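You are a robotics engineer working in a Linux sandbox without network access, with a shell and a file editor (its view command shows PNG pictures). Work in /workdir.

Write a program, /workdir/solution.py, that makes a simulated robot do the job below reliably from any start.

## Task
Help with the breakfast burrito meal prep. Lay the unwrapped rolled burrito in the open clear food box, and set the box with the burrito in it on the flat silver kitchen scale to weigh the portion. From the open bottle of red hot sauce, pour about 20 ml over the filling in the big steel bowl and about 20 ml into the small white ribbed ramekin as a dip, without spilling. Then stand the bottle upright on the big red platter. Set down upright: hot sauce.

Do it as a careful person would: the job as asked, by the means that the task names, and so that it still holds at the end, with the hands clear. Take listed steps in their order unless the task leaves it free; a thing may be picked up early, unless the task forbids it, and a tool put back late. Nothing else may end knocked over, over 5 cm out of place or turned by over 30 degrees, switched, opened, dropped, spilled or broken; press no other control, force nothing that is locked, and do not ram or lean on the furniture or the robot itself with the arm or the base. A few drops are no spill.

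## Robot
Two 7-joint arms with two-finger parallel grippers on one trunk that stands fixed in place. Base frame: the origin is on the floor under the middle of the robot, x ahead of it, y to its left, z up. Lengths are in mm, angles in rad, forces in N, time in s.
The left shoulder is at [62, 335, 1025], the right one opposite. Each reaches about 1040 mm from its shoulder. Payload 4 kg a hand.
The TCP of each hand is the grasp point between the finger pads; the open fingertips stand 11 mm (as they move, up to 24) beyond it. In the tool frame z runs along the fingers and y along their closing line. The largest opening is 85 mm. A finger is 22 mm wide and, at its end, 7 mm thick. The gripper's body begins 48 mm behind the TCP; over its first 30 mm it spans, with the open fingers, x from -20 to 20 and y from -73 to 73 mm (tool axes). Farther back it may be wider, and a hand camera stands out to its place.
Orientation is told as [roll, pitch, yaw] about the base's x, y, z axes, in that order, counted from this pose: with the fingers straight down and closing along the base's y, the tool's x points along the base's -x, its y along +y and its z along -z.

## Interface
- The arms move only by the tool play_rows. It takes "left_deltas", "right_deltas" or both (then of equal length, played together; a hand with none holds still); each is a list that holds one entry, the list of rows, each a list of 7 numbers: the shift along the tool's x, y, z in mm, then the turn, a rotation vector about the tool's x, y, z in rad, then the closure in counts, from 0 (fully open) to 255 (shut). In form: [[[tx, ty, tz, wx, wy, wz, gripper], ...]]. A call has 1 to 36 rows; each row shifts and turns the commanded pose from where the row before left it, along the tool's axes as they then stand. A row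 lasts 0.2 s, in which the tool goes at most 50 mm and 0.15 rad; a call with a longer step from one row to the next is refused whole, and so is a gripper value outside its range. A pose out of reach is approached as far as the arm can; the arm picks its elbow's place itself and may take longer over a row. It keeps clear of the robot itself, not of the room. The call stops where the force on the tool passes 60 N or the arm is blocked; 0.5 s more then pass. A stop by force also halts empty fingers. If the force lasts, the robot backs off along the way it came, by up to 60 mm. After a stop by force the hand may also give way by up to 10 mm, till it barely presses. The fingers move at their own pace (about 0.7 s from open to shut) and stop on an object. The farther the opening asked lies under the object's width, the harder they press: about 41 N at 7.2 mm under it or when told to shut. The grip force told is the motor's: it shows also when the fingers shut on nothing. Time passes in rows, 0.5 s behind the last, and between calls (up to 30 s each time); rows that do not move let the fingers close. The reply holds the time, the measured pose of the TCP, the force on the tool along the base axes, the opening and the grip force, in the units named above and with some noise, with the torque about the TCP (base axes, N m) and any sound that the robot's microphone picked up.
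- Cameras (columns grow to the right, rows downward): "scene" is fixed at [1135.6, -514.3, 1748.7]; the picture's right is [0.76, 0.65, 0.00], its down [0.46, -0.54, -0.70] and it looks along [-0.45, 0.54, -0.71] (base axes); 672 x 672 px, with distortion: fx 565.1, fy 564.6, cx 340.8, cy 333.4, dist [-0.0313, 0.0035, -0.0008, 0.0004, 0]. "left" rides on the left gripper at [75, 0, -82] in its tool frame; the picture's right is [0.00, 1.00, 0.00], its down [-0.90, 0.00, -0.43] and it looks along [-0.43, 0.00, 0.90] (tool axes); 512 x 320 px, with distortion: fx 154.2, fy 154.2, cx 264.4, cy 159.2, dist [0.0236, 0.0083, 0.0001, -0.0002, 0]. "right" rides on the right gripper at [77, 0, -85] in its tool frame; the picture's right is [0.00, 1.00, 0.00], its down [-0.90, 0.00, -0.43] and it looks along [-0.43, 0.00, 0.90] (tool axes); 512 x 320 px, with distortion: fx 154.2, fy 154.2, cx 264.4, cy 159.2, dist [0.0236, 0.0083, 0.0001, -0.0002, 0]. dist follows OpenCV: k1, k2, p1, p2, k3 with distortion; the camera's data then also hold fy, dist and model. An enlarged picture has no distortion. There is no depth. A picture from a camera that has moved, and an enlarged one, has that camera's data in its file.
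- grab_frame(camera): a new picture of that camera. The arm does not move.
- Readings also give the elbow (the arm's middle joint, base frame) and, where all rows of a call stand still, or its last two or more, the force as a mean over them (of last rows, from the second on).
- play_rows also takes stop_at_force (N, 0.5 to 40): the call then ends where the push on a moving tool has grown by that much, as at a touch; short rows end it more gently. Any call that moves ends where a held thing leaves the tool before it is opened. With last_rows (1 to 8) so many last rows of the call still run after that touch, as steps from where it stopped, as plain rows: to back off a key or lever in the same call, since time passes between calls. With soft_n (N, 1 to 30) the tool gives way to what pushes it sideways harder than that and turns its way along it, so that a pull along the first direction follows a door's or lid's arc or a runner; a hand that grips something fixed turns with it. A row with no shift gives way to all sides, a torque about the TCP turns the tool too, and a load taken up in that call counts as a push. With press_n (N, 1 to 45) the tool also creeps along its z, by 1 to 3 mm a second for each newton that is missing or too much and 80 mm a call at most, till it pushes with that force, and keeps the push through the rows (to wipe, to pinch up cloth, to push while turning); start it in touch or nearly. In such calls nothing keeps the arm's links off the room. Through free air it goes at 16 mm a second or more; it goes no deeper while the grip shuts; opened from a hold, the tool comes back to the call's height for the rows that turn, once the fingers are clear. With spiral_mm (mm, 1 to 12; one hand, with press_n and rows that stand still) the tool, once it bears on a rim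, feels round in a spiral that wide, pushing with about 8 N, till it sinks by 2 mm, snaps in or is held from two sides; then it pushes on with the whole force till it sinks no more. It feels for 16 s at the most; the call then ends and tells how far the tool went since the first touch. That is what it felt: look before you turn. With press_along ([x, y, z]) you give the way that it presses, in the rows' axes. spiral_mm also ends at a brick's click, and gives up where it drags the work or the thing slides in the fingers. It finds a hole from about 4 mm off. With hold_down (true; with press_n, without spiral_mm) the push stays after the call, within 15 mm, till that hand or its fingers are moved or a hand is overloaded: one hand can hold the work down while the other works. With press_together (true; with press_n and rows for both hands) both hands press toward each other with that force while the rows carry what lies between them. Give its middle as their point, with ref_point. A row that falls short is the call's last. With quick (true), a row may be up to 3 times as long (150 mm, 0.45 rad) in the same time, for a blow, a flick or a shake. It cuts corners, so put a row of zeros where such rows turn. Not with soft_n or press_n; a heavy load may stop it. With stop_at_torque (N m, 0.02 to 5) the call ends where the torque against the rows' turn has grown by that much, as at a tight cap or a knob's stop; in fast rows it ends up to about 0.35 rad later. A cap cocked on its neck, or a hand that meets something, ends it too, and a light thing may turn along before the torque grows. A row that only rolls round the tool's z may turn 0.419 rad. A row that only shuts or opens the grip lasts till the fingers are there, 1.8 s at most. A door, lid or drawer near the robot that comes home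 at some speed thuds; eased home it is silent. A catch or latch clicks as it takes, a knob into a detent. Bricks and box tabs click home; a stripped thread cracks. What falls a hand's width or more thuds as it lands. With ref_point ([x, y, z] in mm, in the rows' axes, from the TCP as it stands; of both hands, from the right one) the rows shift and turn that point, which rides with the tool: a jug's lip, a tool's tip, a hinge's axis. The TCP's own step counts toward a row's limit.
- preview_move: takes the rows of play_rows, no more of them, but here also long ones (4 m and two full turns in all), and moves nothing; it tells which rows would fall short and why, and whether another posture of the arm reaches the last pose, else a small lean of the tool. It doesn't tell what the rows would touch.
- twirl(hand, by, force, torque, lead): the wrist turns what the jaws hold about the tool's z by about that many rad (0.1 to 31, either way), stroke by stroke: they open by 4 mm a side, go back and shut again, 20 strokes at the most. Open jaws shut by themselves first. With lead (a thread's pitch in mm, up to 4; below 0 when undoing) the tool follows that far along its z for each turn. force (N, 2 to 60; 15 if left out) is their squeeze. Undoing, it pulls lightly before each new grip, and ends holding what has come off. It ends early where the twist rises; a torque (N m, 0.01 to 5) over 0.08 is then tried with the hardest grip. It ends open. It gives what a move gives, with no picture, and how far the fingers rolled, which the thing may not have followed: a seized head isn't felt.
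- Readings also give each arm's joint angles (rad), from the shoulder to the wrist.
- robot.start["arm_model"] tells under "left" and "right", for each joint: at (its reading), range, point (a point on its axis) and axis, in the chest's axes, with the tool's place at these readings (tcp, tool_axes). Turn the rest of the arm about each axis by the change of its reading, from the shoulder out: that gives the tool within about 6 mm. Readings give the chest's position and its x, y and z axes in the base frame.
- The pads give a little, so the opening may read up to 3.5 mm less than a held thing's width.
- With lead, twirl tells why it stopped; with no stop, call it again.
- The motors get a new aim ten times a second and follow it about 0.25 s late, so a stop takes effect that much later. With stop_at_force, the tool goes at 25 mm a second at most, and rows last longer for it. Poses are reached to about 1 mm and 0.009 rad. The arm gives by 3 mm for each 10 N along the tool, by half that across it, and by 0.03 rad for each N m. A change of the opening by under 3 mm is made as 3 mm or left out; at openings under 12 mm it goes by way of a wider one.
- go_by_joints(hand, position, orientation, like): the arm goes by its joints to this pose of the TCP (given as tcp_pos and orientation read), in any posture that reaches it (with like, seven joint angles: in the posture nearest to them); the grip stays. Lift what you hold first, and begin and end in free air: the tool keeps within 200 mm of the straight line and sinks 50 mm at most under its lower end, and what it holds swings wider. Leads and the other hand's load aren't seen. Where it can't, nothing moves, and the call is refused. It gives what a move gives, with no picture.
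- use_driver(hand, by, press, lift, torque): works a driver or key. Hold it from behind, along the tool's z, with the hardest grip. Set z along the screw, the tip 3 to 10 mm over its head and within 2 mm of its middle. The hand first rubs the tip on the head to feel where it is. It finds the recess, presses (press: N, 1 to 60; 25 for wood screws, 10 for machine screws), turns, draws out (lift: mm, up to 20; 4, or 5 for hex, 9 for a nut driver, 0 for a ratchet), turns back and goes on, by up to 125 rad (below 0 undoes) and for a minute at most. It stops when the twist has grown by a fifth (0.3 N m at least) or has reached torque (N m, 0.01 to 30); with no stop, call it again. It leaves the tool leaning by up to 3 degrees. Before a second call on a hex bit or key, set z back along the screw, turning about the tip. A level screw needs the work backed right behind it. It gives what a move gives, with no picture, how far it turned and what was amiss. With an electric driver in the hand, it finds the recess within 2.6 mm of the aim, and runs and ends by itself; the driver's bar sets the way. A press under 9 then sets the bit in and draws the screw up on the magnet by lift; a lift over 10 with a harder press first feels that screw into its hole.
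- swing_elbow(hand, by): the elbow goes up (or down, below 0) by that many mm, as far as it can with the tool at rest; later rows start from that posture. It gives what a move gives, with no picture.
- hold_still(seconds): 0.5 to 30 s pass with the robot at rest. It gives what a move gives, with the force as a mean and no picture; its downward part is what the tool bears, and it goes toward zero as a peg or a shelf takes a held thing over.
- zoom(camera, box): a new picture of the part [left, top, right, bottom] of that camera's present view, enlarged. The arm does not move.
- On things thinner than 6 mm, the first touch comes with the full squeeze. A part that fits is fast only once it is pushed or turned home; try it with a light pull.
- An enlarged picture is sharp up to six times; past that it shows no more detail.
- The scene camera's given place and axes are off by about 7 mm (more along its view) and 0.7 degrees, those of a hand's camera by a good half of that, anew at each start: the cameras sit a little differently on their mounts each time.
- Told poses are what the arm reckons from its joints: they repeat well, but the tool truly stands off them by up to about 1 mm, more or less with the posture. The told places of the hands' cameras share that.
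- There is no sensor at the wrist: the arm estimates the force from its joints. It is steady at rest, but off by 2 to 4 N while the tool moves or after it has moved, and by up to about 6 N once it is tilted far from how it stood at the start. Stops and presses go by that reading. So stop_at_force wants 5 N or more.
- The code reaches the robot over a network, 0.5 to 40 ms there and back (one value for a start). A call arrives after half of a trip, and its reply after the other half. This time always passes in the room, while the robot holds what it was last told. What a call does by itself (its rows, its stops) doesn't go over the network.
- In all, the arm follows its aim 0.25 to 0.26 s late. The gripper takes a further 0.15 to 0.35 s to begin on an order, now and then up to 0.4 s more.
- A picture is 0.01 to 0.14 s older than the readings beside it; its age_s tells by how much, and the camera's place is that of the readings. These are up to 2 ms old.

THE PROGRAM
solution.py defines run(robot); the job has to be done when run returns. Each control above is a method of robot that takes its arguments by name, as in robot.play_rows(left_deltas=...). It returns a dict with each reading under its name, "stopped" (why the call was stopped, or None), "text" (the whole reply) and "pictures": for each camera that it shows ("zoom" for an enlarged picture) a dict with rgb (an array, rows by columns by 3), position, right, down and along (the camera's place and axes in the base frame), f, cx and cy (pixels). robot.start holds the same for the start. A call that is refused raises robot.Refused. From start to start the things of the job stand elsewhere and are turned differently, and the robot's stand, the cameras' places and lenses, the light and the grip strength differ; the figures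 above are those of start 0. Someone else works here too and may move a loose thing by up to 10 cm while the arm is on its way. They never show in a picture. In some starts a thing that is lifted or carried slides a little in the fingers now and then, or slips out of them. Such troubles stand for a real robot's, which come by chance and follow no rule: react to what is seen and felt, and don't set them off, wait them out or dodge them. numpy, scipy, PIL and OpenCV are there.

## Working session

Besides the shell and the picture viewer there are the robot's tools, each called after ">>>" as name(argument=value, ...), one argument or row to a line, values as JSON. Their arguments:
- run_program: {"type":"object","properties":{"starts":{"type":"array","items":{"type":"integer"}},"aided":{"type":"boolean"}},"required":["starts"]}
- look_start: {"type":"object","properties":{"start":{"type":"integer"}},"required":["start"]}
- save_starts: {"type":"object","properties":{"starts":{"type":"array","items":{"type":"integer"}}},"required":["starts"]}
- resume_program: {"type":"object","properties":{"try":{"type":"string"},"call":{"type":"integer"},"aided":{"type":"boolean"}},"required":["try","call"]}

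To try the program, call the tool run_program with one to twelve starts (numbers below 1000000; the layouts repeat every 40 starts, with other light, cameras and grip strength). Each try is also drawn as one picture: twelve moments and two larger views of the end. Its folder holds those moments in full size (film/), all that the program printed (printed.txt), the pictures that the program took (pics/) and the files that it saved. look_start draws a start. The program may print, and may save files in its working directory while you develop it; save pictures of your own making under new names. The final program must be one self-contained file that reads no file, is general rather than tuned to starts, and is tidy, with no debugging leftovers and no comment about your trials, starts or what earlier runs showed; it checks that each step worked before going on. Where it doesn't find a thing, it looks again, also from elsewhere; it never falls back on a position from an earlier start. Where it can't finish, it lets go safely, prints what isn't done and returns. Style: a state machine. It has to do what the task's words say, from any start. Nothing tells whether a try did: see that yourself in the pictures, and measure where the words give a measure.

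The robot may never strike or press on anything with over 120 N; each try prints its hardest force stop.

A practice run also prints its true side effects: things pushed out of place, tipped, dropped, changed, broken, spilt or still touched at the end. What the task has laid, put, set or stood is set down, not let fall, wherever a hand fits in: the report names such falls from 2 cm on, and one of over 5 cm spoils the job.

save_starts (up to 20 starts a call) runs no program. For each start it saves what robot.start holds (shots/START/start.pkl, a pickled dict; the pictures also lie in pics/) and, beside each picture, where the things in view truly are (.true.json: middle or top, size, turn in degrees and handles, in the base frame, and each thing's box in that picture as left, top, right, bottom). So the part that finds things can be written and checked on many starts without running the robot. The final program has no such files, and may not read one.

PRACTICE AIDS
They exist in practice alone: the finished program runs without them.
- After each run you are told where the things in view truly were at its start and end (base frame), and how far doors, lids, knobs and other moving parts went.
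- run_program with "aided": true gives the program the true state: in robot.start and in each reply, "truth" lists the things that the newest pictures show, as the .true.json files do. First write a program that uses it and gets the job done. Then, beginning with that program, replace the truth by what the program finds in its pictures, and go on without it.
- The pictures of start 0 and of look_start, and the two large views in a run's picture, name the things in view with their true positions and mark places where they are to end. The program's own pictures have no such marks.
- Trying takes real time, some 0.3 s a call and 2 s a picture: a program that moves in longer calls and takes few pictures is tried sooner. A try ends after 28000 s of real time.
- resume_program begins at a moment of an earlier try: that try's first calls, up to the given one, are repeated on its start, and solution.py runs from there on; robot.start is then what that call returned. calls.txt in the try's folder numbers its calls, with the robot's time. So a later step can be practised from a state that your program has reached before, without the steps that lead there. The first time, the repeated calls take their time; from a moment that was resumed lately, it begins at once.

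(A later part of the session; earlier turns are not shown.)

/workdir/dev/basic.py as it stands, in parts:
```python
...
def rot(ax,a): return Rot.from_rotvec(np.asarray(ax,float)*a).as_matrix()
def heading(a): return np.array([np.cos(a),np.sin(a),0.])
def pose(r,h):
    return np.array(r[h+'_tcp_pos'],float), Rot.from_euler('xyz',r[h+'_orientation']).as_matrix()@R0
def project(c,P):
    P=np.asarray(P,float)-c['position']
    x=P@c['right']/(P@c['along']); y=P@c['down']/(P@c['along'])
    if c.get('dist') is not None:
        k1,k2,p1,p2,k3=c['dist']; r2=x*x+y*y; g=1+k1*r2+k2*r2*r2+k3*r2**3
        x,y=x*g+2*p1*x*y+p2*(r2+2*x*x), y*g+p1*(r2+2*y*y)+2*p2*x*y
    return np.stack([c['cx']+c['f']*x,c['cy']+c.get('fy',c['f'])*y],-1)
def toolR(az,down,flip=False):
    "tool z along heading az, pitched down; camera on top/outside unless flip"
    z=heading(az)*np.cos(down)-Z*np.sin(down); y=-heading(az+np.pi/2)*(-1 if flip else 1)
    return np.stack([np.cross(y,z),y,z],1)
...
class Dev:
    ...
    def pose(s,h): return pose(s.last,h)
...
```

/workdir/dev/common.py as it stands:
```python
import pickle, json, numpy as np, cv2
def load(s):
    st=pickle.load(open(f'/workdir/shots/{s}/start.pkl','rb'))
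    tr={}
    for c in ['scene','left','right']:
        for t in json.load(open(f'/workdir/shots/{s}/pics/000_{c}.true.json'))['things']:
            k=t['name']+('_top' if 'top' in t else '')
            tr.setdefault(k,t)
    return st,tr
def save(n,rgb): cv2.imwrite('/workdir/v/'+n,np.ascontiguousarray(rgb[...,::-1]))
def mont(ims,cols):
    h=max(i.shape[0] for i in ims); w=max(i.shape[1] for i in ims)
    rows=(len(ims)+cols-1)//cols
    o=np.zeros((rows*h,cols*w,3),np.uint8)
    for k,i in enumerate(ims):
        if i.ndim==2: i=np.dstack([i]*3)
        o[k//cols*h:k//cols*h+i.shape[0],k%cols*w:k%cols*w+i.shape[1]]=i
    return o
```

```bash
cd /workdir && diff dev/basic.py solution.py; cat dev/show.py dev/disp.py; cat shots/0/*.true.json | head -100; ls shots/0 shots/0/pics
```

```text
119a120,145
> def cnt(w): return int(round((85.1-w)/85.1*255))
> def run(robot):
>     d=Dev(robot); h='left'; d.g[h]=130; d.scene=robot.grab_frame(camera='scene')['pictures']['scene']; d.last=robot.hold_still(seconds=.5)
>     def tr():
>         t=things(d.last); 
>         print('   TRUTH',{k:(t[k]['centre'],t[k].get('yaw'),t[k].get('tilt')) for k in ('food box','rolled burrito') if k in t})
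>     b=truth(d,'rolled burrito'); bc=np.array(b['centre']); R=toolR(rad(-53),rad(72)); g=bc+Z*15
>     d.g[h]=40
>     d.move(h,(g-R[:,2]*100,R)); d.move(h,(g,R),step=20)
>     for w in (42,38):
>         d.grip(h,cnt(w))
>     d.move(h,(g+Z*70,R),step=10); tr()
>     b=truth(d,'rolled burrito'); p,Rr=d.pose(h); off=np.array(b['centre'])-p
>     box=truth(d,'food box'); c=np.array(box['centre'])
>     t=c-off+heading(rad(37))*3; t[2]=975-14
>     d.move(h,(t+Z*70,R)); d.move(h,(t,R),step=8); tr()
>     d.grip(h,cnt(44.3)); tr()
>     d.move(h,(t+Z*45,R),step=6); tr()
>     d.move(h,(t+Z*110,R),step=15); d.frame(h,'in'); tr(); d.zoom('scene',c,90,'in')
>     box=truth(d,'food box'); c=np.array(box['centre']); yaw=rad(box['yaw'])+np.pi
>     lean=lambda a,dn: rot(heading(a),rad(-7))@toolR(a,rad(dn))
>     R=lean(yaw,80); g=c+heading(yaw+np.pi/2)*41; g[2]=977; d.g[h]=170
>     d.move(h,(g-R[:,2]*60,R)); d.frame(h,'pre'); d.move(h,(g,R),step=15); d.grip(h,255); tr(); d.move(h,(g+Z*50,R),step=10); d.zoom('scene',c+Z*50,110,'lift'); d.frame(h,'lift'); tr()
>     off=R.T@(c-g); R2=lean(0,80); t=np.array([648,310,958.])-R2@off
>     d.move(h,(t+Z*36,R2)); d.zoom('scene',t,130,'carry'); tr(); d.move(h,(t,R2),step=8); tr(); d.grip(h,170); d.move(h,(t-R2[:,2]*120,R2)); d.zoom('scene',t,150,'end'); d.frame(h,'end'); tr()
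>     d.dump()
import sys,glob
from common import *
run=sorted(glob.glob('/workdir/runs/'+sys.argv[1]+'*'))[0]
L=pickle.load(open(run+'/log.pkl','rb'))
cols=int(sys.argv[2]) if len(sys.argv)>2 else 4
sel=eval(sys.argv[3]) if len(sys.argv)>3 else range(len(L))
W=int(sys.argv[4]) if len(sys.argv)>4 else 512
ims=[]
for i in sel:
    im=L[i]['rgb']; im=cv2.resize(im,(W,W*im.shape[0]//im.shape[1]),interpolation=cv2.INTER_AREA)
    cv2.putText(im,'%d %s'%(i,L[i]['tag']),(4,18),0,.6,(0,255,0),2); ims.append(im)
save('a.png',mont(ims,cols))
import sys,glob
from common import *
from basic import project
run=sorted(glob.glob('/workdir/runs/'+sys.argv[1]+'*'))[0]
L=pickle.load(open(run+'/log.pkl','rb'))
cx,cy=float(sys.argv[2]),float(sys.argv[3]); i0=int(sys.argv[4])
ims=[]
for i,c in enumerate(L):
    if c['rgb'].shape[0]!=672 or i<i0: continue
    u,v=np.meshgrid(np.linspace(-40,40,160),np.linspace(-20,20,80))
    P=np.stack([cx-v,cy-u,928+0*u],-1); uv=project(c,P).astype(np.float32)
    im=cv2.remap(c['rgb'],uv[...,0],uv[...,1],1); im=np.vstack([im,np.zeros((20,160,3),np.uint8)])
    cv2.putText(im,c['tag'],(2,95),0,.5,(255,255,255),1); ims.append(im)
save('a.png',mont(ims,int(sys.argv[5]) if len(sys.argv)>5 else 9))
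shots/0:
pics
start.pkl

shots/0/pics:
000_left.json
000_left.png
000_left.true.json
000_right.json
000_right.png
000_right.true.json
000_scene.json
000_scene.png
000_scene.true.jsoncat: 'shots/0/*.true.json': No such file or directory
```

View /workdir/start0/pics/000_scene.png

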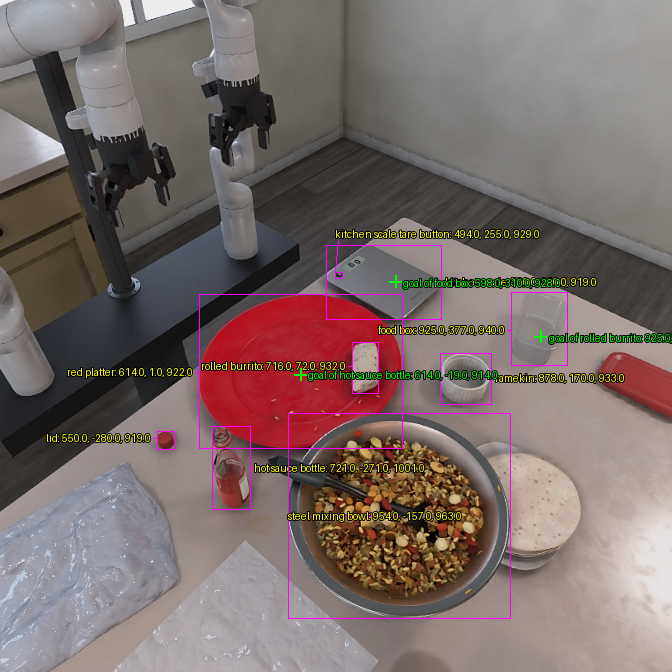

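```bash
cd /workdir && python -c "
import json
d=json.load(open('shots/0/pics/000_scene.true.json'))
for t in d['things']: print(t)
"; cd dev; python -c "
from common import *
ims=[]
for s in range(0,12):
    st,tr=load(s); ims.append(cv2.resize(st['pictures']['scene']['rgb'],(500,500),interpolation=cv2.INTER_AREA))
save('a.png',mont(ims,4))
"
```

```text
{'name': 'rolled burrito', 'centre': [716.0, 72.0, 932.0], 'corners': [[732.0, 18.0, 939.0], [759.0, 49.0, 942.0], [701.0, 125.0, 928.0], [669.0, 99.0, 936.0]], 'top_z': 953.0, 'box': [352, 342, 378, 393]}
{'name': 'food box', 'top': [925.0, 377.0, 914.0], 'size': [130.0, 58.0], 'yaw': -73.0}
{'name': 'food box', 'centre': [925.0, 377.0, 940.0], 'size': [162.0, 90.0, 61.0], 'yaw': -73.0, 'tilt': 0, 'foot_top_z': [910.0, 971.0], 'box': [511, 292, 567, 365]}
{'name': 'kitchen scale pan', 'top': [598.0, 310.0, 928.0], 'size': [146.0, 140.0], 'yaw': -90.0}
{'name': 'hot sauce bottle', 'centre': [721.0, -271.0, 1001.0], 'size': [46.0, 46.0, 183.0], 'yaw': -163.0, 'tilt': 0, 'foot_top_z': [910.0, 1093.0], 'box': [212, 426, 250, 509]}
{'name': 'steel mixing bowl', 'centre': [954.0, -157.0, 963.0], 'size': [314.0, 314.0, 106.0], 'yaw': 180.0, 'tilt': 0, 'foot_top_z': [910.0, 1015.0], 'box': [288, 413, 510, 618]}
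{'name': 'ramekin', 'centre': [878.0, 170.0, 933.0], 'size': [90.0, 88.0, 46.0], 'yaw': -174.0, 'tilt': 0, 'foot_top_z': [910.0, 956.0], 'box': [440, 353, 491, 404]}
{'name': 'red platter', 'top': [614.0, -19.0, 914.0], 'size': [180.0, 180.0], 'yaw': 180.0}
{'name': 'kitchen scale tare button', 'centre': [494.0, 255.0, 929.0], 'handles': [[494.0, 255.0, 931.0]], 'moves': 'slides', 'axis': [0.0, 0.0, -1.0], 'now': -0.0, 'shut_open': [0.0, 2.0], 'box': [335, 272, 342, 278]}
{'name': 'lid', 'centre': [550.0, -280.0, 919.0], 'size': [28.0, 28.0, 18.0], 'yaw': 180.0, 'tilt': 0, 'foot_top_z': [910.0, 928.0], 'box': [157, 431, 174, 449]}
{'name': 'red platter', 'centre': [614.0, 1.0, 922.0], 'size': [380.0, 403.0, 24.0], 'yaw': 180.0, 'tilt': 0, 'foot_top_z': [910.0, 934.0], 'box': [199, 294, 402, 448]}
{'name': 'kitchen scale', 'centre': [580.0, 310.0, 919.0], 'size': [170.0, 220.0, 18.0], 'yaw': -90.0, 'tilt': 0, 'foot_top_z': [910.0, 928.0], 'box': [326, 245, 441, 319]}
```

View /workdir/v/a.png

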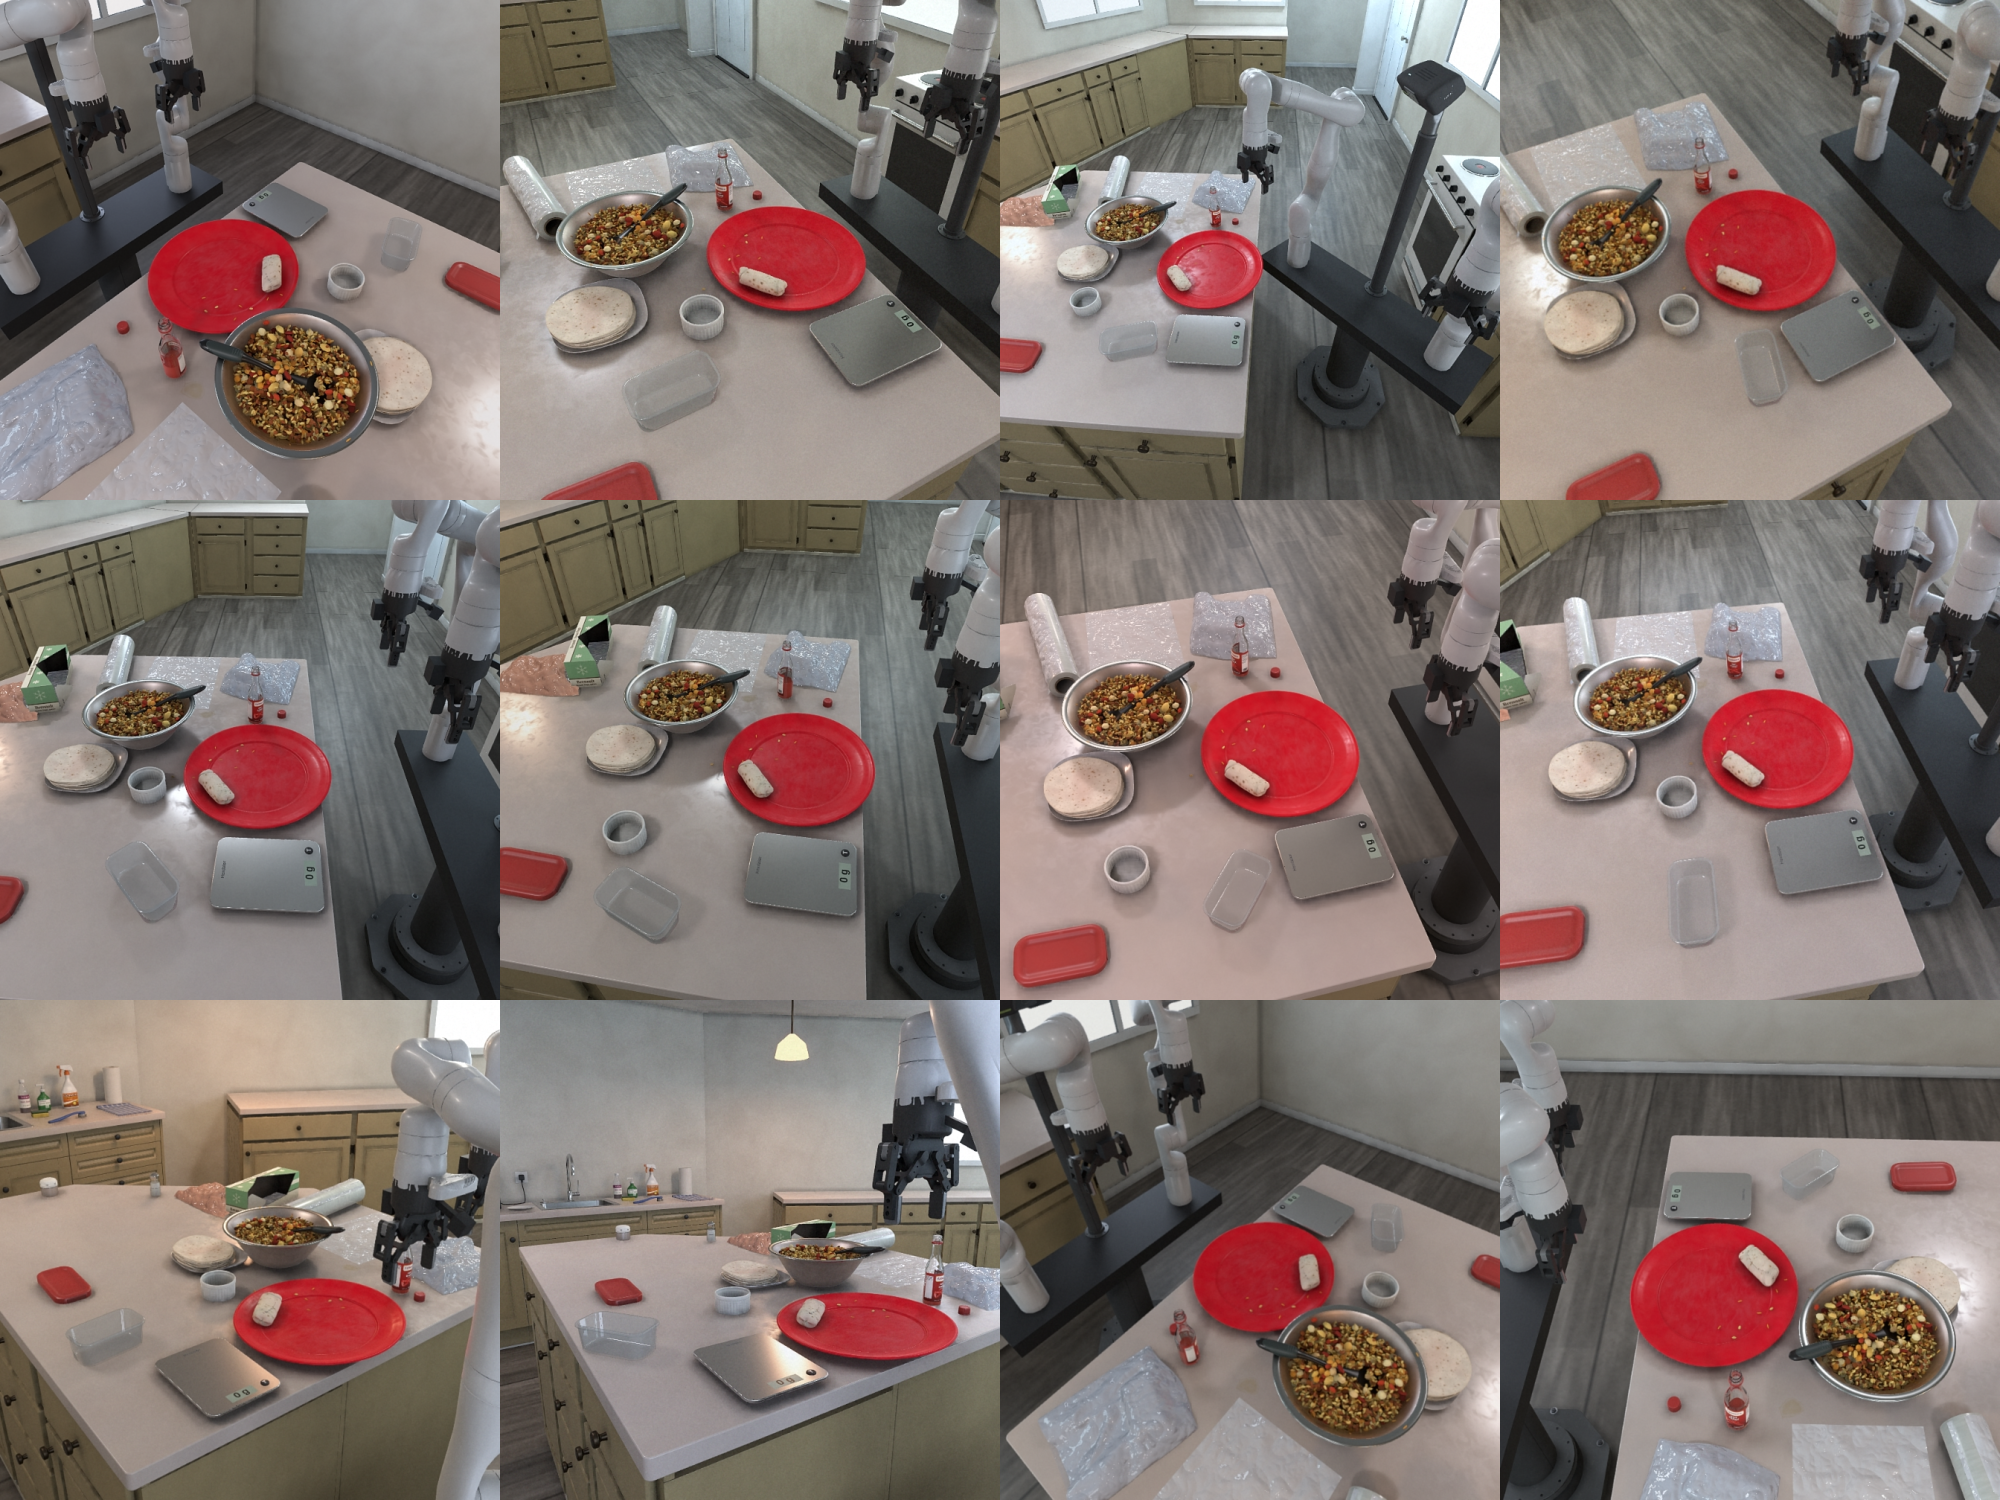

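```bash
cd /workdir/dev; python -c "
from common import *
L=pickle.load(open('/workdir/runs/007_start1/log.pkl','rb'))
print([(i,c['tag'],c['rgb'].shape[0]) for i,c in enumerate(L)])
print(L[5].keys())
"; ls /workdir/runs/007_start1; cat /workdir/runs/007_start1/solution.py 2>/dev/null | tail -30
```

```text
[(0, 'bottle', 672), (1, '0', 320), (2, '79.72 t58.4', 672), (3, '79.72 t58.4', 320), (4, '79.78 t59.9', 672), (5, '79.78 t61.5', 672), (6, '82.17 t62.6', 672), (7, '82.17 t62.6', 320), (8, '82.17 t64.2', 672), (9, '82.17 t65.7', 672), (10, '83.86 t66.9', 672), (11, '83.86 t66.9', 320), (12, '83.86 t68.5', 672), (13, '83.86 t70.0', 672), (14, '85.18 t71.2', 672), (15, '85.18 t71.2', 320), (16, '85.18 t72.7', 672), (17, '85.18 t74.3', 672), (18, '85.94 t75.4', 672), (19, '85.94 t75.4', 320), (20, '85.94 t77.0', 672), (21, '85.94 t78.5', 672), (22, '86.82 t79.7', 672), (23, '86.82 t79.7', 320), (24, '86.82 t81.2', 672), (25, '86.82 t82.8', 672), (26, '87.89 t83.9', 672), (27, '87.89 t83.9', 320), (28, '87.89 t85.5', 672), (29, '87.89 t87.0', 672), (30, '89.31 t88.2', 672), (31, '89.31 t88.2', 320), (32, '89.31 t89.8', 672), (33, '89.31 t91.3', 672), (34, '89.77 t92.0', 672), (35, '89.77 t92.0', 320), (36, '89.83 t93.6', 672), (37, '89.83 t95.1', 672), (38, '91.11 t96.3', 672), (39, '91.11 t96.3', 320), (40, '91.11 t97.8', 672), (41, '91.11 t99.4', 672), (42, '91.68 t100.5', 672), (43, '91.68 t100.5', 320), (44, '91.68 t102.1', 672), (45, '91.68 t103.6', 672), (46, '93.07 t104.8', 672), (47, '93.07 t104.8', 320), (48, '93.07 t106.3', 672), (49, '93.07 t107.9', 672), (50, '93.83 t109.0', 672), (51, '93.83 t109.0', 320), (52, '93.83 t110.6', 672), (53, '93.83 t112.1', 672), (54, '95.33 t113.3', 672), (55, '95.33 t113.3', 320), (56, '95.26 t114.8', 672), (57, '95.26 t116.4',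 672), (58, '95.82 t117.5', 672), (59, '95.82 t117.5', 320), (60, '95.82 t119.1', 672), (61, '95.82 t120.6', 672), (62, '97.10 t121.8', 672), (63, '97.10 t121.8', 320), (64, '97.10 t123.3', 672), (65, '97.10 t124.9', 672), (66, '97.64 t126.0', 672), (67, '97.64 t126.0', 320), (68, '97.67 t127.6', 672), (69, '97.67 t129.1', 672), (70, '100.17 t130.5', 672), (71, '100.17 t130.5', 320), (72, '100.17 t132.0', 672), (73, '100.17 t133.6', 672), (74, 'end', 672), (75, 'end', 672)]
dict_keys(['position', 'right', 'down', 'along', 'f', 'cx', 'cy', 'age_s', 'rgb', 'tag', 'read', 'truth'])
calls.txt
film
film.png
log.pkl
pics
printed.txt
solution.py
        d.move(h,(g+Z*50,R),(g,R),step=20); d.grip(h,255); d.move(h,(g+Z*60,R),step=10)
        if not d.last['stopped'] and d.last[h+'_width']>2: break
        d.grip(h,130)
    t=sc+(g-ram)+Z*23
    d.move(h,(t+Z*45,R)); d.move(h,(t+Z*1,R),step=8); d.grip(h,130); d.move(h,(t+Z*100,R))
    return sc
def run(robot):
    d=Dev(robot); T=things(robot.start)
    sc=ramekin_to_scale(d,T)
    d.move('left',(np.array([450,560,1200.]),toolR(0,rad(70))))
    h='right'; gam=rad(15); H=75
    m,ax=take_bottle(d,h,rad(10),gam,H); print(m,ax)
    b=np.array(truth(d,'hot sauce bottle')['centre']); d.zoom('scene',b,100,'bottle')
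    ram=np.array(truth(d,'ramekin')['centre']); ram[2]=928
    psi=rad(-10); beta=rad(60)
    def P(th):
        t=rad(th); z=max(100,183*np.cos(t)+23*np.sin(t)+70)
        return pour_pose(ram-heading(psi)*8+Z*z,psi,t,beta,gam,m)
    d.move(h,P(0)); d.frame(h,'0')
    d.move(h,*[P(t) for t in range(10,81,10)],turn=.08)
    for th in [80,82,84,85,86,87,88,89,90,91,92,93,94,95,96,97,98,100]:
        d.move(h,P(th),turn=.04)
        for k in range(3):
            p,R=d.pose(h); tt=deg(np.arccos((R@ax)[2]))
            d.zoom('scene',ram+Z*30+[-45,0,0],100,'%.2f t%.1f'%(tt,d.last['time']))
            if k==0: d.zoom(h,p+R@m*.9,35,'%.2f t%.1f'%(tt,d.last['time']))
            if k<2: d.last=robot.hold_still(seconds=1)
    d.move(h,*[P(t) for t in range(90,-1,-10)],turn=.08)
    d.zoom('scene',ram+Z*30+[-45,0,0],100,'end');d.zoom('scene',ram+Z*20,50,'end')
    d.dump()
```

```bash
cd /workdir/dev; python show.py 007 4 "[1,3,7,11,15,19,23,27,31,35,39,47,55,63,67,71]" 480
```

```text
(no output)
```

View /workdir/v/a.png

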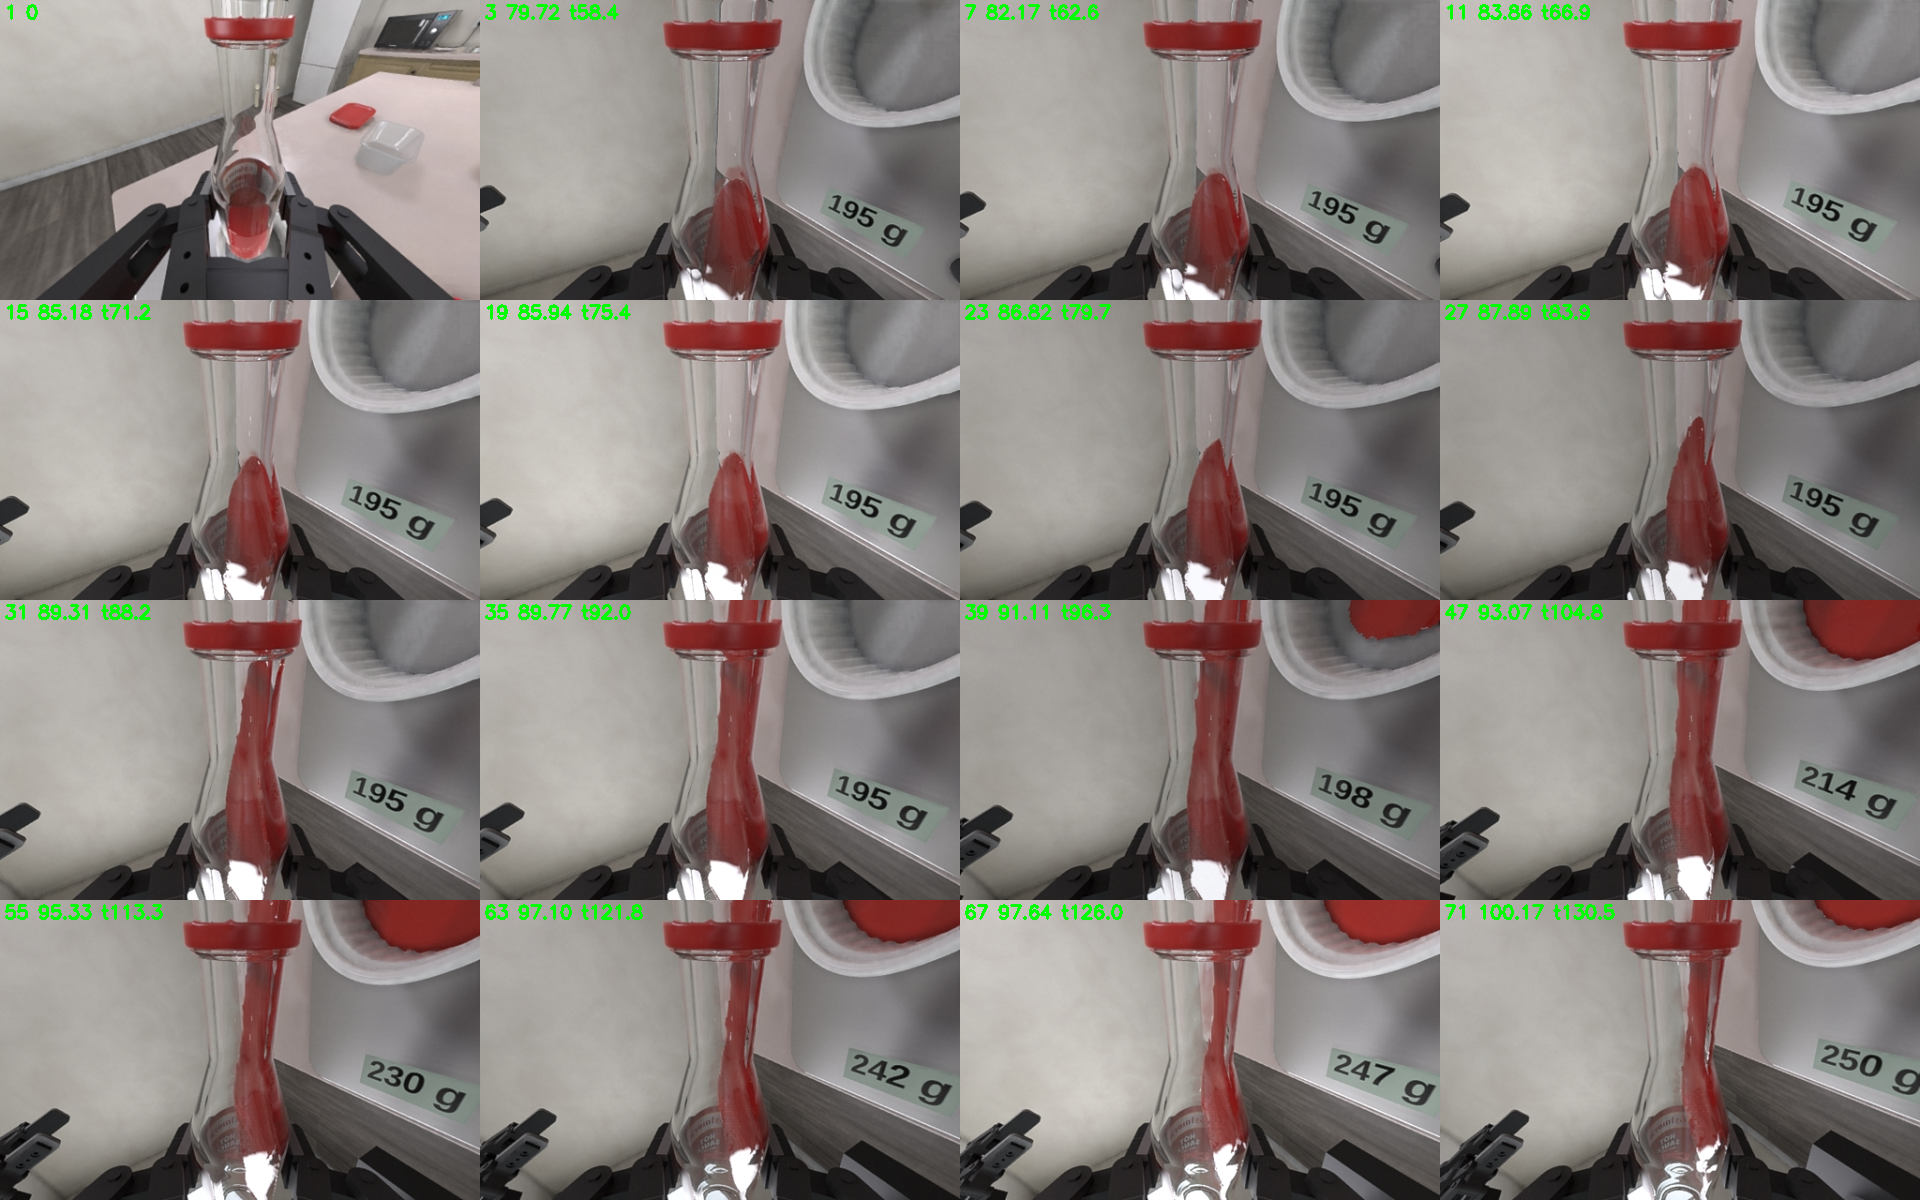

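```bash
cd /workdir/dev; cat > reach.py <<'E'
from common import *
from basic import *
def ext(h,p,R):
    s=1 if h=='left' else -1
    return np.linalg.norm(p-309.5*R[:,2]-[60,330*s,1025])
for s in range(40):
    st,tr=load(s); b=tr['food box']; c=np.array(b['centre']); yaw=rad(b['yaw'])
    h=min(('left','right'),key=lambda h:np.linalg.norm(c[:2]-[60,330 if h=='left' else -330]))
    out=[]
    for dn in (70,60,50,40,30):
        best=(1e9,)
        for k in range(4):
            n=heading(yaw+k*np.pi/2); half=77 if k%2==0 else 41; span=0 if k%2==0 else 30
            for sg in (1,-1):
                a=yaw+k*np.pi/2+sg*np.pi/2
                R=rot(np.cross(Z,n),rad(7))@toolR(a,rad(dn))
                for u in (0,-span):
                    g=c+n*half+heading(a)*u; g[2]=965
                    e=ext(h,g,R)
                    if e<best[0]: best=(int(e),'SL'[k%2],u)
        out.append(best)
    sh=np.array([60,330 if h=='left' else -330]); d=c[:2]-sh
    print(s,h[0],int(np.linalg.norm(d)),int((deg(yaw-np.arctan2(d[1],d[0]))+90)%180-90),out)
E
python reach.py; python show.py 009 3 "range(len(L))" 500 ; python -c "
from common import *
for r in ('008','009','010'):
  L=pickle.load(open('/workdir/runs/%s_start4/log.pkl'%r,'rb'))
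  print([(i,c['tag'],c['rgb'].shape[0]) for i,c in enumerate(L)])"
```

```text
0 l 866 -76 [(775, 'S', 0), (723, 'S', 0), (673, 'S', 0), (628, 'S', 0), (591, 'S', 0)]
1 l 927 3 [(822, 'L', -30), (768, 'L', -30), (718, 'L', -30), (672, 'L', -30), (634, 'L', -30)]
2 r 785 -31 [(669, 'L', -30), (625, 'L', -30), (583, 'L', -30), (547, 'L', -30), (518, 'L', -30)]
3 l 773 75 [(686, 'S', 0), (633, 'S', 0), (583, 'S', 0), (537, 'S', 0), (499, 'S', 0)]
4 l 810 -47 [(695, 'S', 0), (655, 'S', 0), (619, 'S', 0), (588, 'S', 0), (565, 'S', 0)]
5 l 825 -28 [(707, 'L', -30), (661, 'L', -30), (618, 'L', -30), (581, 'L', -30), (551, 'L', -30)]
6 l 745 60 [(642, 'S', 0), (594, 'S', 0), (549, 'S', 0), (509, 'S', 0), (477, 'S', 0)]
7 l 801 81 [(723, 'S', 0), (669, 'S', 0), (618, 'S', 0), (572, 'S', 0), (532, 'S', 0)]
8 l 816 86 [(747, 'S', 0), (693, 'S', 0), (642, 'S', 0), (595, 'S', 0), (556, 'S', 0)]
9 l 789 17 [(677, 'L', -30), (626, 'L', -30), (577, 'L', -30), (533, 'L', -30), (496, 'L', -30)]
10 l 805 -70 [(709, 'S', 0), (658, 'S', 0), (609, 'S', 0), (565, 'S', 0), (528, 'S', 0)]
11 l 794 31 [(678, 'L', -30), (633, 'L', -30), (592, 'L', -30), (556, 'L', -30), (527, 'L', -30)]
12 l 672 -72 [(588, 'S', 0), (535, 'S', 0), (485, 'S', 0), (438, 'S', 0), (398, 'S', 0)]
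13 l 800 23 [(684, 'L', -30), (635, 'L', -30), (589, 'L', -30), (549, 'L', -30), (515, 'L', -30)]
14 l 646 63 [(554, 'S', 0), (504, 'S', 0), (456, 'S', 0), (413, 'S', 0), (377, 'S', 0)]
15 l 845 -61 [(737, 'S', 0), (689, 'S', 0), (644, 'S', 0), (605, 'S', 0), (573, 'S', 0)]
16 l 893 -46 [(773, 'S', 0), (735, 'S', 0), (700, 'S', 0), (671, 'S', 0), (648, 'S', 0)]
17 l 840 -29 [(721, 'L', -30), (676, 'L', -30), (633, 'L', -30), (596, 'L', -30), (567, 'L', -30)]
18 l 873 1 [(773, 'L', -30), (719, 'L', -30), (668, 'L', -30), (622, 'L', -30), (583, 'L', -30)]
19 l 871 82 [(790, 'S', 0), (737, 'S', 0), (686, 'S', 0), (641, 'S', 0), (602, 'S', 0)]
20 l 887 -46 [(768, 'S', 0), (730, 'S', 0), (695, 'S', 0), (666, 'S', 0), (644, 'S', 0)]
21 l 792 -63 [(688, 'S', 0), (639, 'S', 0), (593, 'S', 0), (552, 'S', 0), (518, 'S', 0)]
22 l 880 70 [(781, 'S', 0), (730, 'S', 0), (681, 'S', 0), (638, 'S', 0), (603, 'S', 0)]
23 l 891 48 [(772, 'S', 0), (733, 'S', 0), (697, 'S', 0), (667, 'S', 0), (644, 'S', 0)]
24 l 874 70 [(774, 'S', 0), (723, 'S', 0), (675, 'S', 0), (632, 'S', 0), (597, 'S', 0)]
25 l 781 -11 [(674, 'L', -30), (621, 'L', -30), (571, 'L', -30), (524, 'L', -30), (486, 'L', -30)]
26 l 755 -5 [(656, 'L', -30), (602, 'L', -30), (551, 'L', -30), (503, 'L', -30), (463, 'L', -30)]
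27 l 772 -87 [(707, 'S', 0), (654, 'S', 0), (602, 'S', 0), (555, 'S', 0), (515, 'S', 0)]
28 l 852 35 [(734, 'L', -30), (692, 'L', -30), (654, 'L', -30), (621, 'L', -30), (596, 'L', -30)]
29 l 817 -6 [(714, 'L', -30), (661, 'L', -30), (610, 'L', -30), (563, 'L', -30), (524, 'L', -30)]
30 l 922 -80 [(835, 'S', 0), (782, 'S', 0), (732, 'S', 0), (687, 'S', 0), (650, 'S', 0)]
31 l 823 31 [(705, 'L', -30), (661, 'L', -30), (620, 'L', -30), (584, 'L', -30), (556, 'L', -30)]
32 l 762 -18 [(651, 'L', -30), (600, 'L', -30), (552, 'L', -30), (508, 'L', -30), (472, 'L', -30)]
33 r 897 -55 [(780, 'S', 0), (736, 'S', 0), (696, 'S', 0), (661, 'S', 0), (633, 'S', 0)]
34 l 780 -11 [(673, 'L', -30), (620, 'L', -30), (570, 'L', -30), (524, 'L', -30), (485, 'L', -30)]
35 l 828 42 [(711, 'S', 0), (676, 'S', 0), (644, 'S', 0), (617, 'S', 0), (598, 'L', -30)]
36 l 887 -43 [(768, 'S', 0), (732, 'S', 0), (699, 'S', 0), (673, 'S', 0), (653, 'S', 0)]
37 l 909 0 [(810, 'L', -30), (756, 'L', -30), (705, 'L', -30), (659, 'L', -30), (621, 'L', -30)]
38 l 764 -14 [(656, 'L', -30), (603, 'L', -30), (553, 'L', -30), (508, 'L', -30), (470, 'L', -30)]
39 r 858 -41 [(740, 'S', 0), (704, 'L', -30), (670, 'L', -30), (641, 'L', -30), (620, 'L', -30)]
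[(0, 'look', 320), (1, 'look', 320), (2, 'near', 320), (3, 'pinch', 320), (4, 'pinch', 672), (5, 'lift', 672), (6, 'lift', 320), (7, 'staged', 672), (8, 'burrito', 320), (9, 'burrito', 320), (10, 'around', 672), (11, 'grip', 320), (12, 'lift', 672), (13, 'over', 320), (14, 'over', 320), (15, 'z25', 672), (16, 'z15', 672), (17, 'z8', 672), (18, 'z0', 672), (19, 'open', 672), (20, 'in', 320), (21, 'lift', 672), (22, 'lift', 320), (23, 'carry', 672), (24, 'end', 672), (25, 'end', 320)]
[(0, 'lift', 672), (1, 'in', 320), (2, 'in', 672), (3, 'pre', 320), (4, 'lift', 672), (5, 'lift', 320), (6, 'carry', 672), (7, 'end', 672), (8, 'end', 320)]
[(0, 'in', 320), (1, 'in', 672), (2, 'pre', 320), (3, 'lift', 672), (4, 'lift', 320), (5, 'carry', 672), (6, 'end', 672), (7, 'end', 320)]
```

View /workdir/v/a.png

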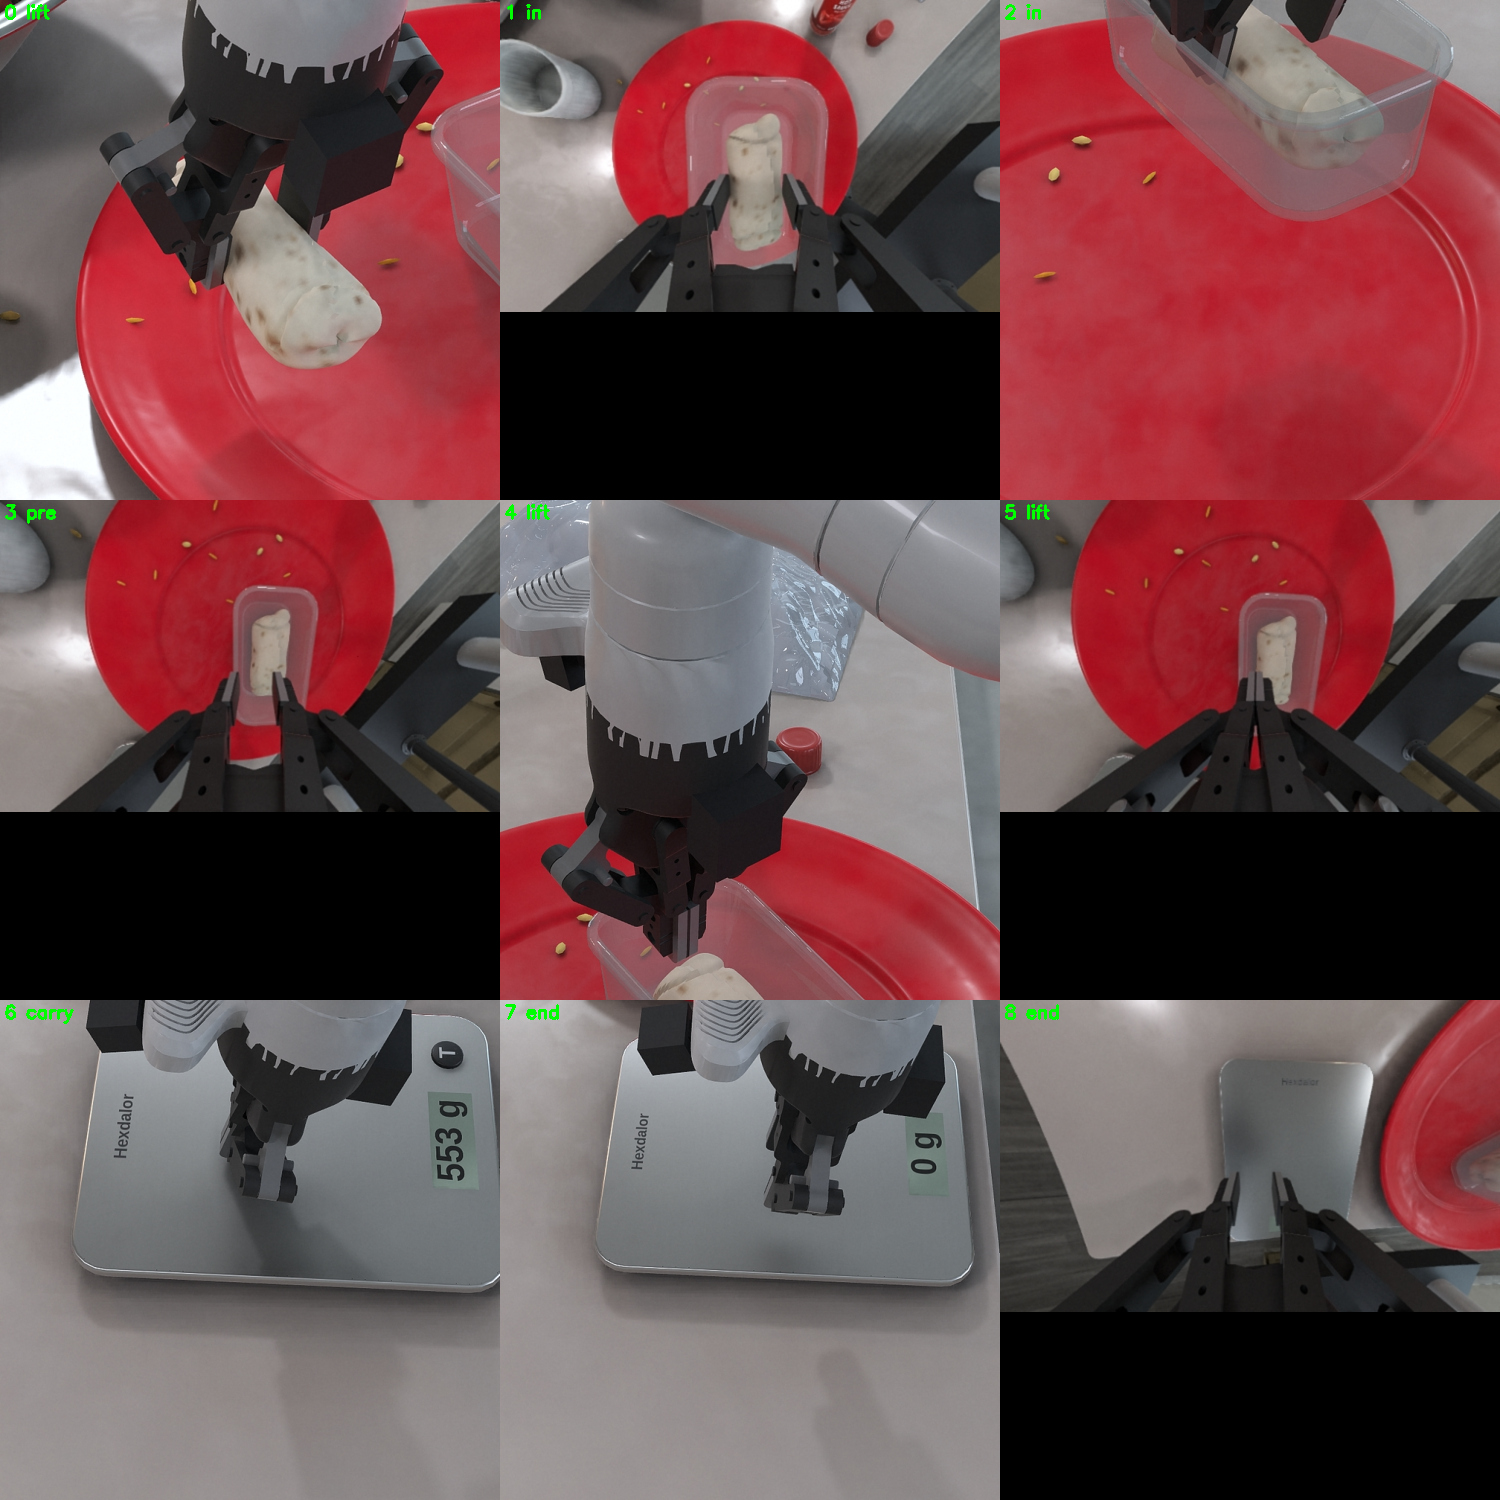

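```bash
cd /workdir/dev; cat > ov.py <<'E'
from common import *
from basic import *
L=pickle.load(open('/workdir/runs/009_start4/log.pkl','rb'))
ims=[]
for i in (0,4,7):
    c=L[i]; p,R=pose(c['read'],'left'); im=c['rgb'].copy()
    def ln(a,b,col):
        u=project(c,p+np.array([a,b],float)@R.T); cv2.line(im,tuple(map(int,u[0])),tuple(map(int,u[1])),col,1)
    for x in range(-80,81,20): ln([x,0,-160],[x,0,20],(0,255,0) if x else (255,255,0))
    for z in range(-160,21,20): ln([-80,0,z],[80,0,z],(0,255,0) if z else (255,255,0))
    ims.append(im)
save('a.png',mont(ims,3))
E
python ov.py
```

```text
(no output)
```

View /workdir/v/a.png

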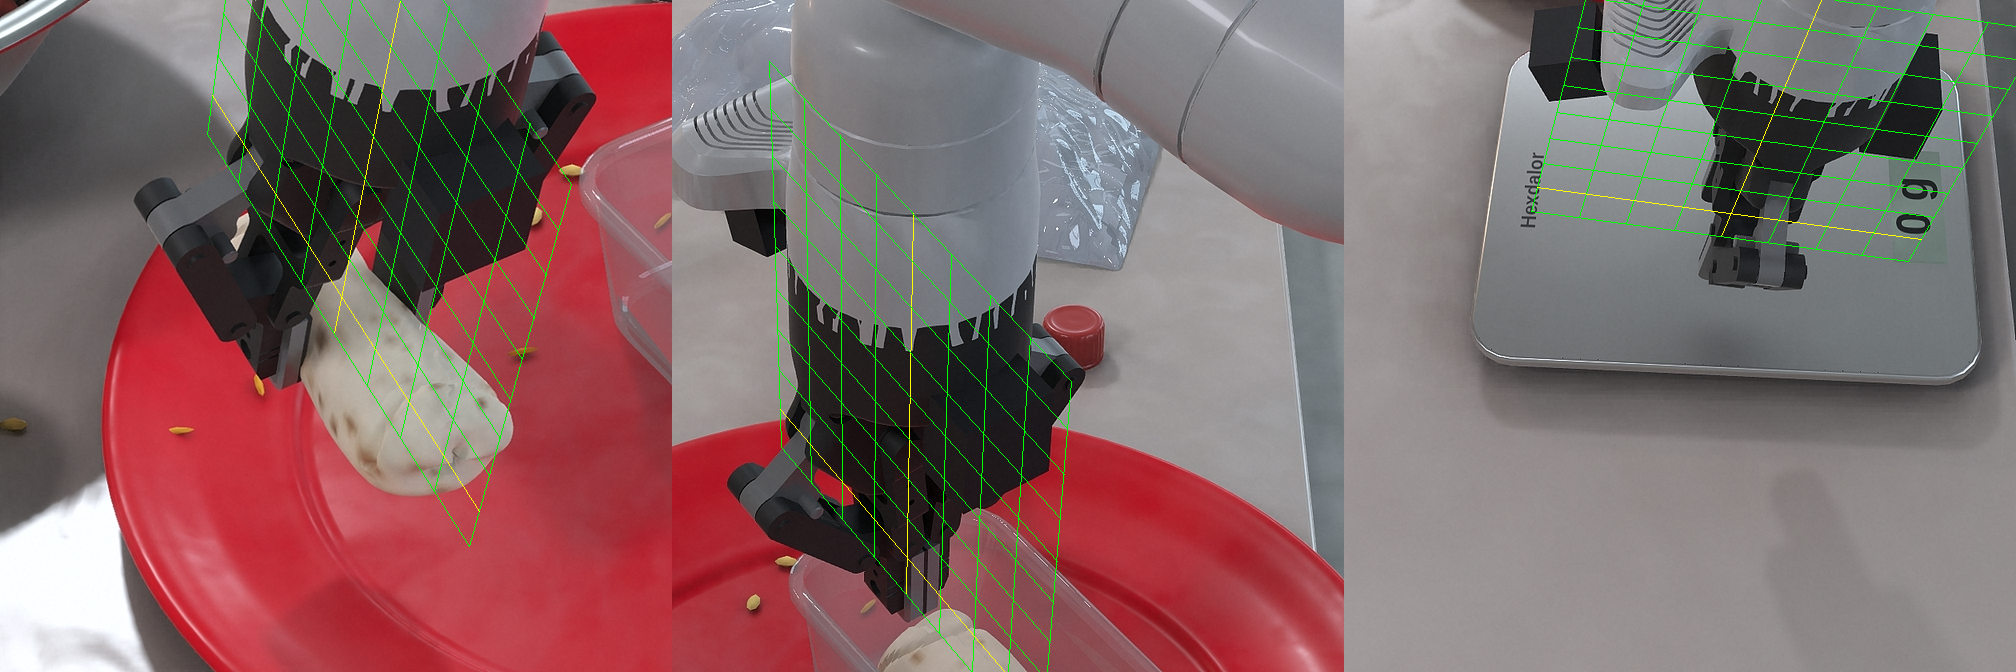

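```bash
cd /workdir/dev; cat > tong.py <<'E'
from common import *
from basic import *
L=pickle.load(open('/workdir/runs/007_start1/log.pkl','rb'))
ims=[]
for i in [1,3,11,19,23,27,31,35,47,63,71]:
    c=L[i]; p,R=pose(c['read'],'right'); g=rad(15)
    up=R@[np.cos(g),0,-np.sin(g)]; side=R[:,1]
    hh,ss=np.meshgrid(np.arange(185,85,-.25),np.arange(-25,25,.25),indexing='ij')
    P=p+(hh-75)[...,None]*up+ss[...,None]*side
    uv=project(c,P).astype(np.float32); im=cv2.remap(c['rgb'],uv[...,0],uv[...,1],1)
    f=im.astype(float); red=(f[...,0]-f[...,1:].max(2))/(f[...,0]+10)
    for h in range(90,185,10): cv2.putText(im,str(h),(0,int((185-h)*4)+4),0,.4,(0,255,0),1)
    cv2.putText(im,c['tag'][:5],(60,14),0,.5,(0,255,0),1)
    ims.append(np.vstack([im,np.dstack([np.clip(red*300,0,255).astype(np.uint8)]*3)]))
save('a.png',mont(ims,11))
E
python tong.py
```

```text
(no output)
```

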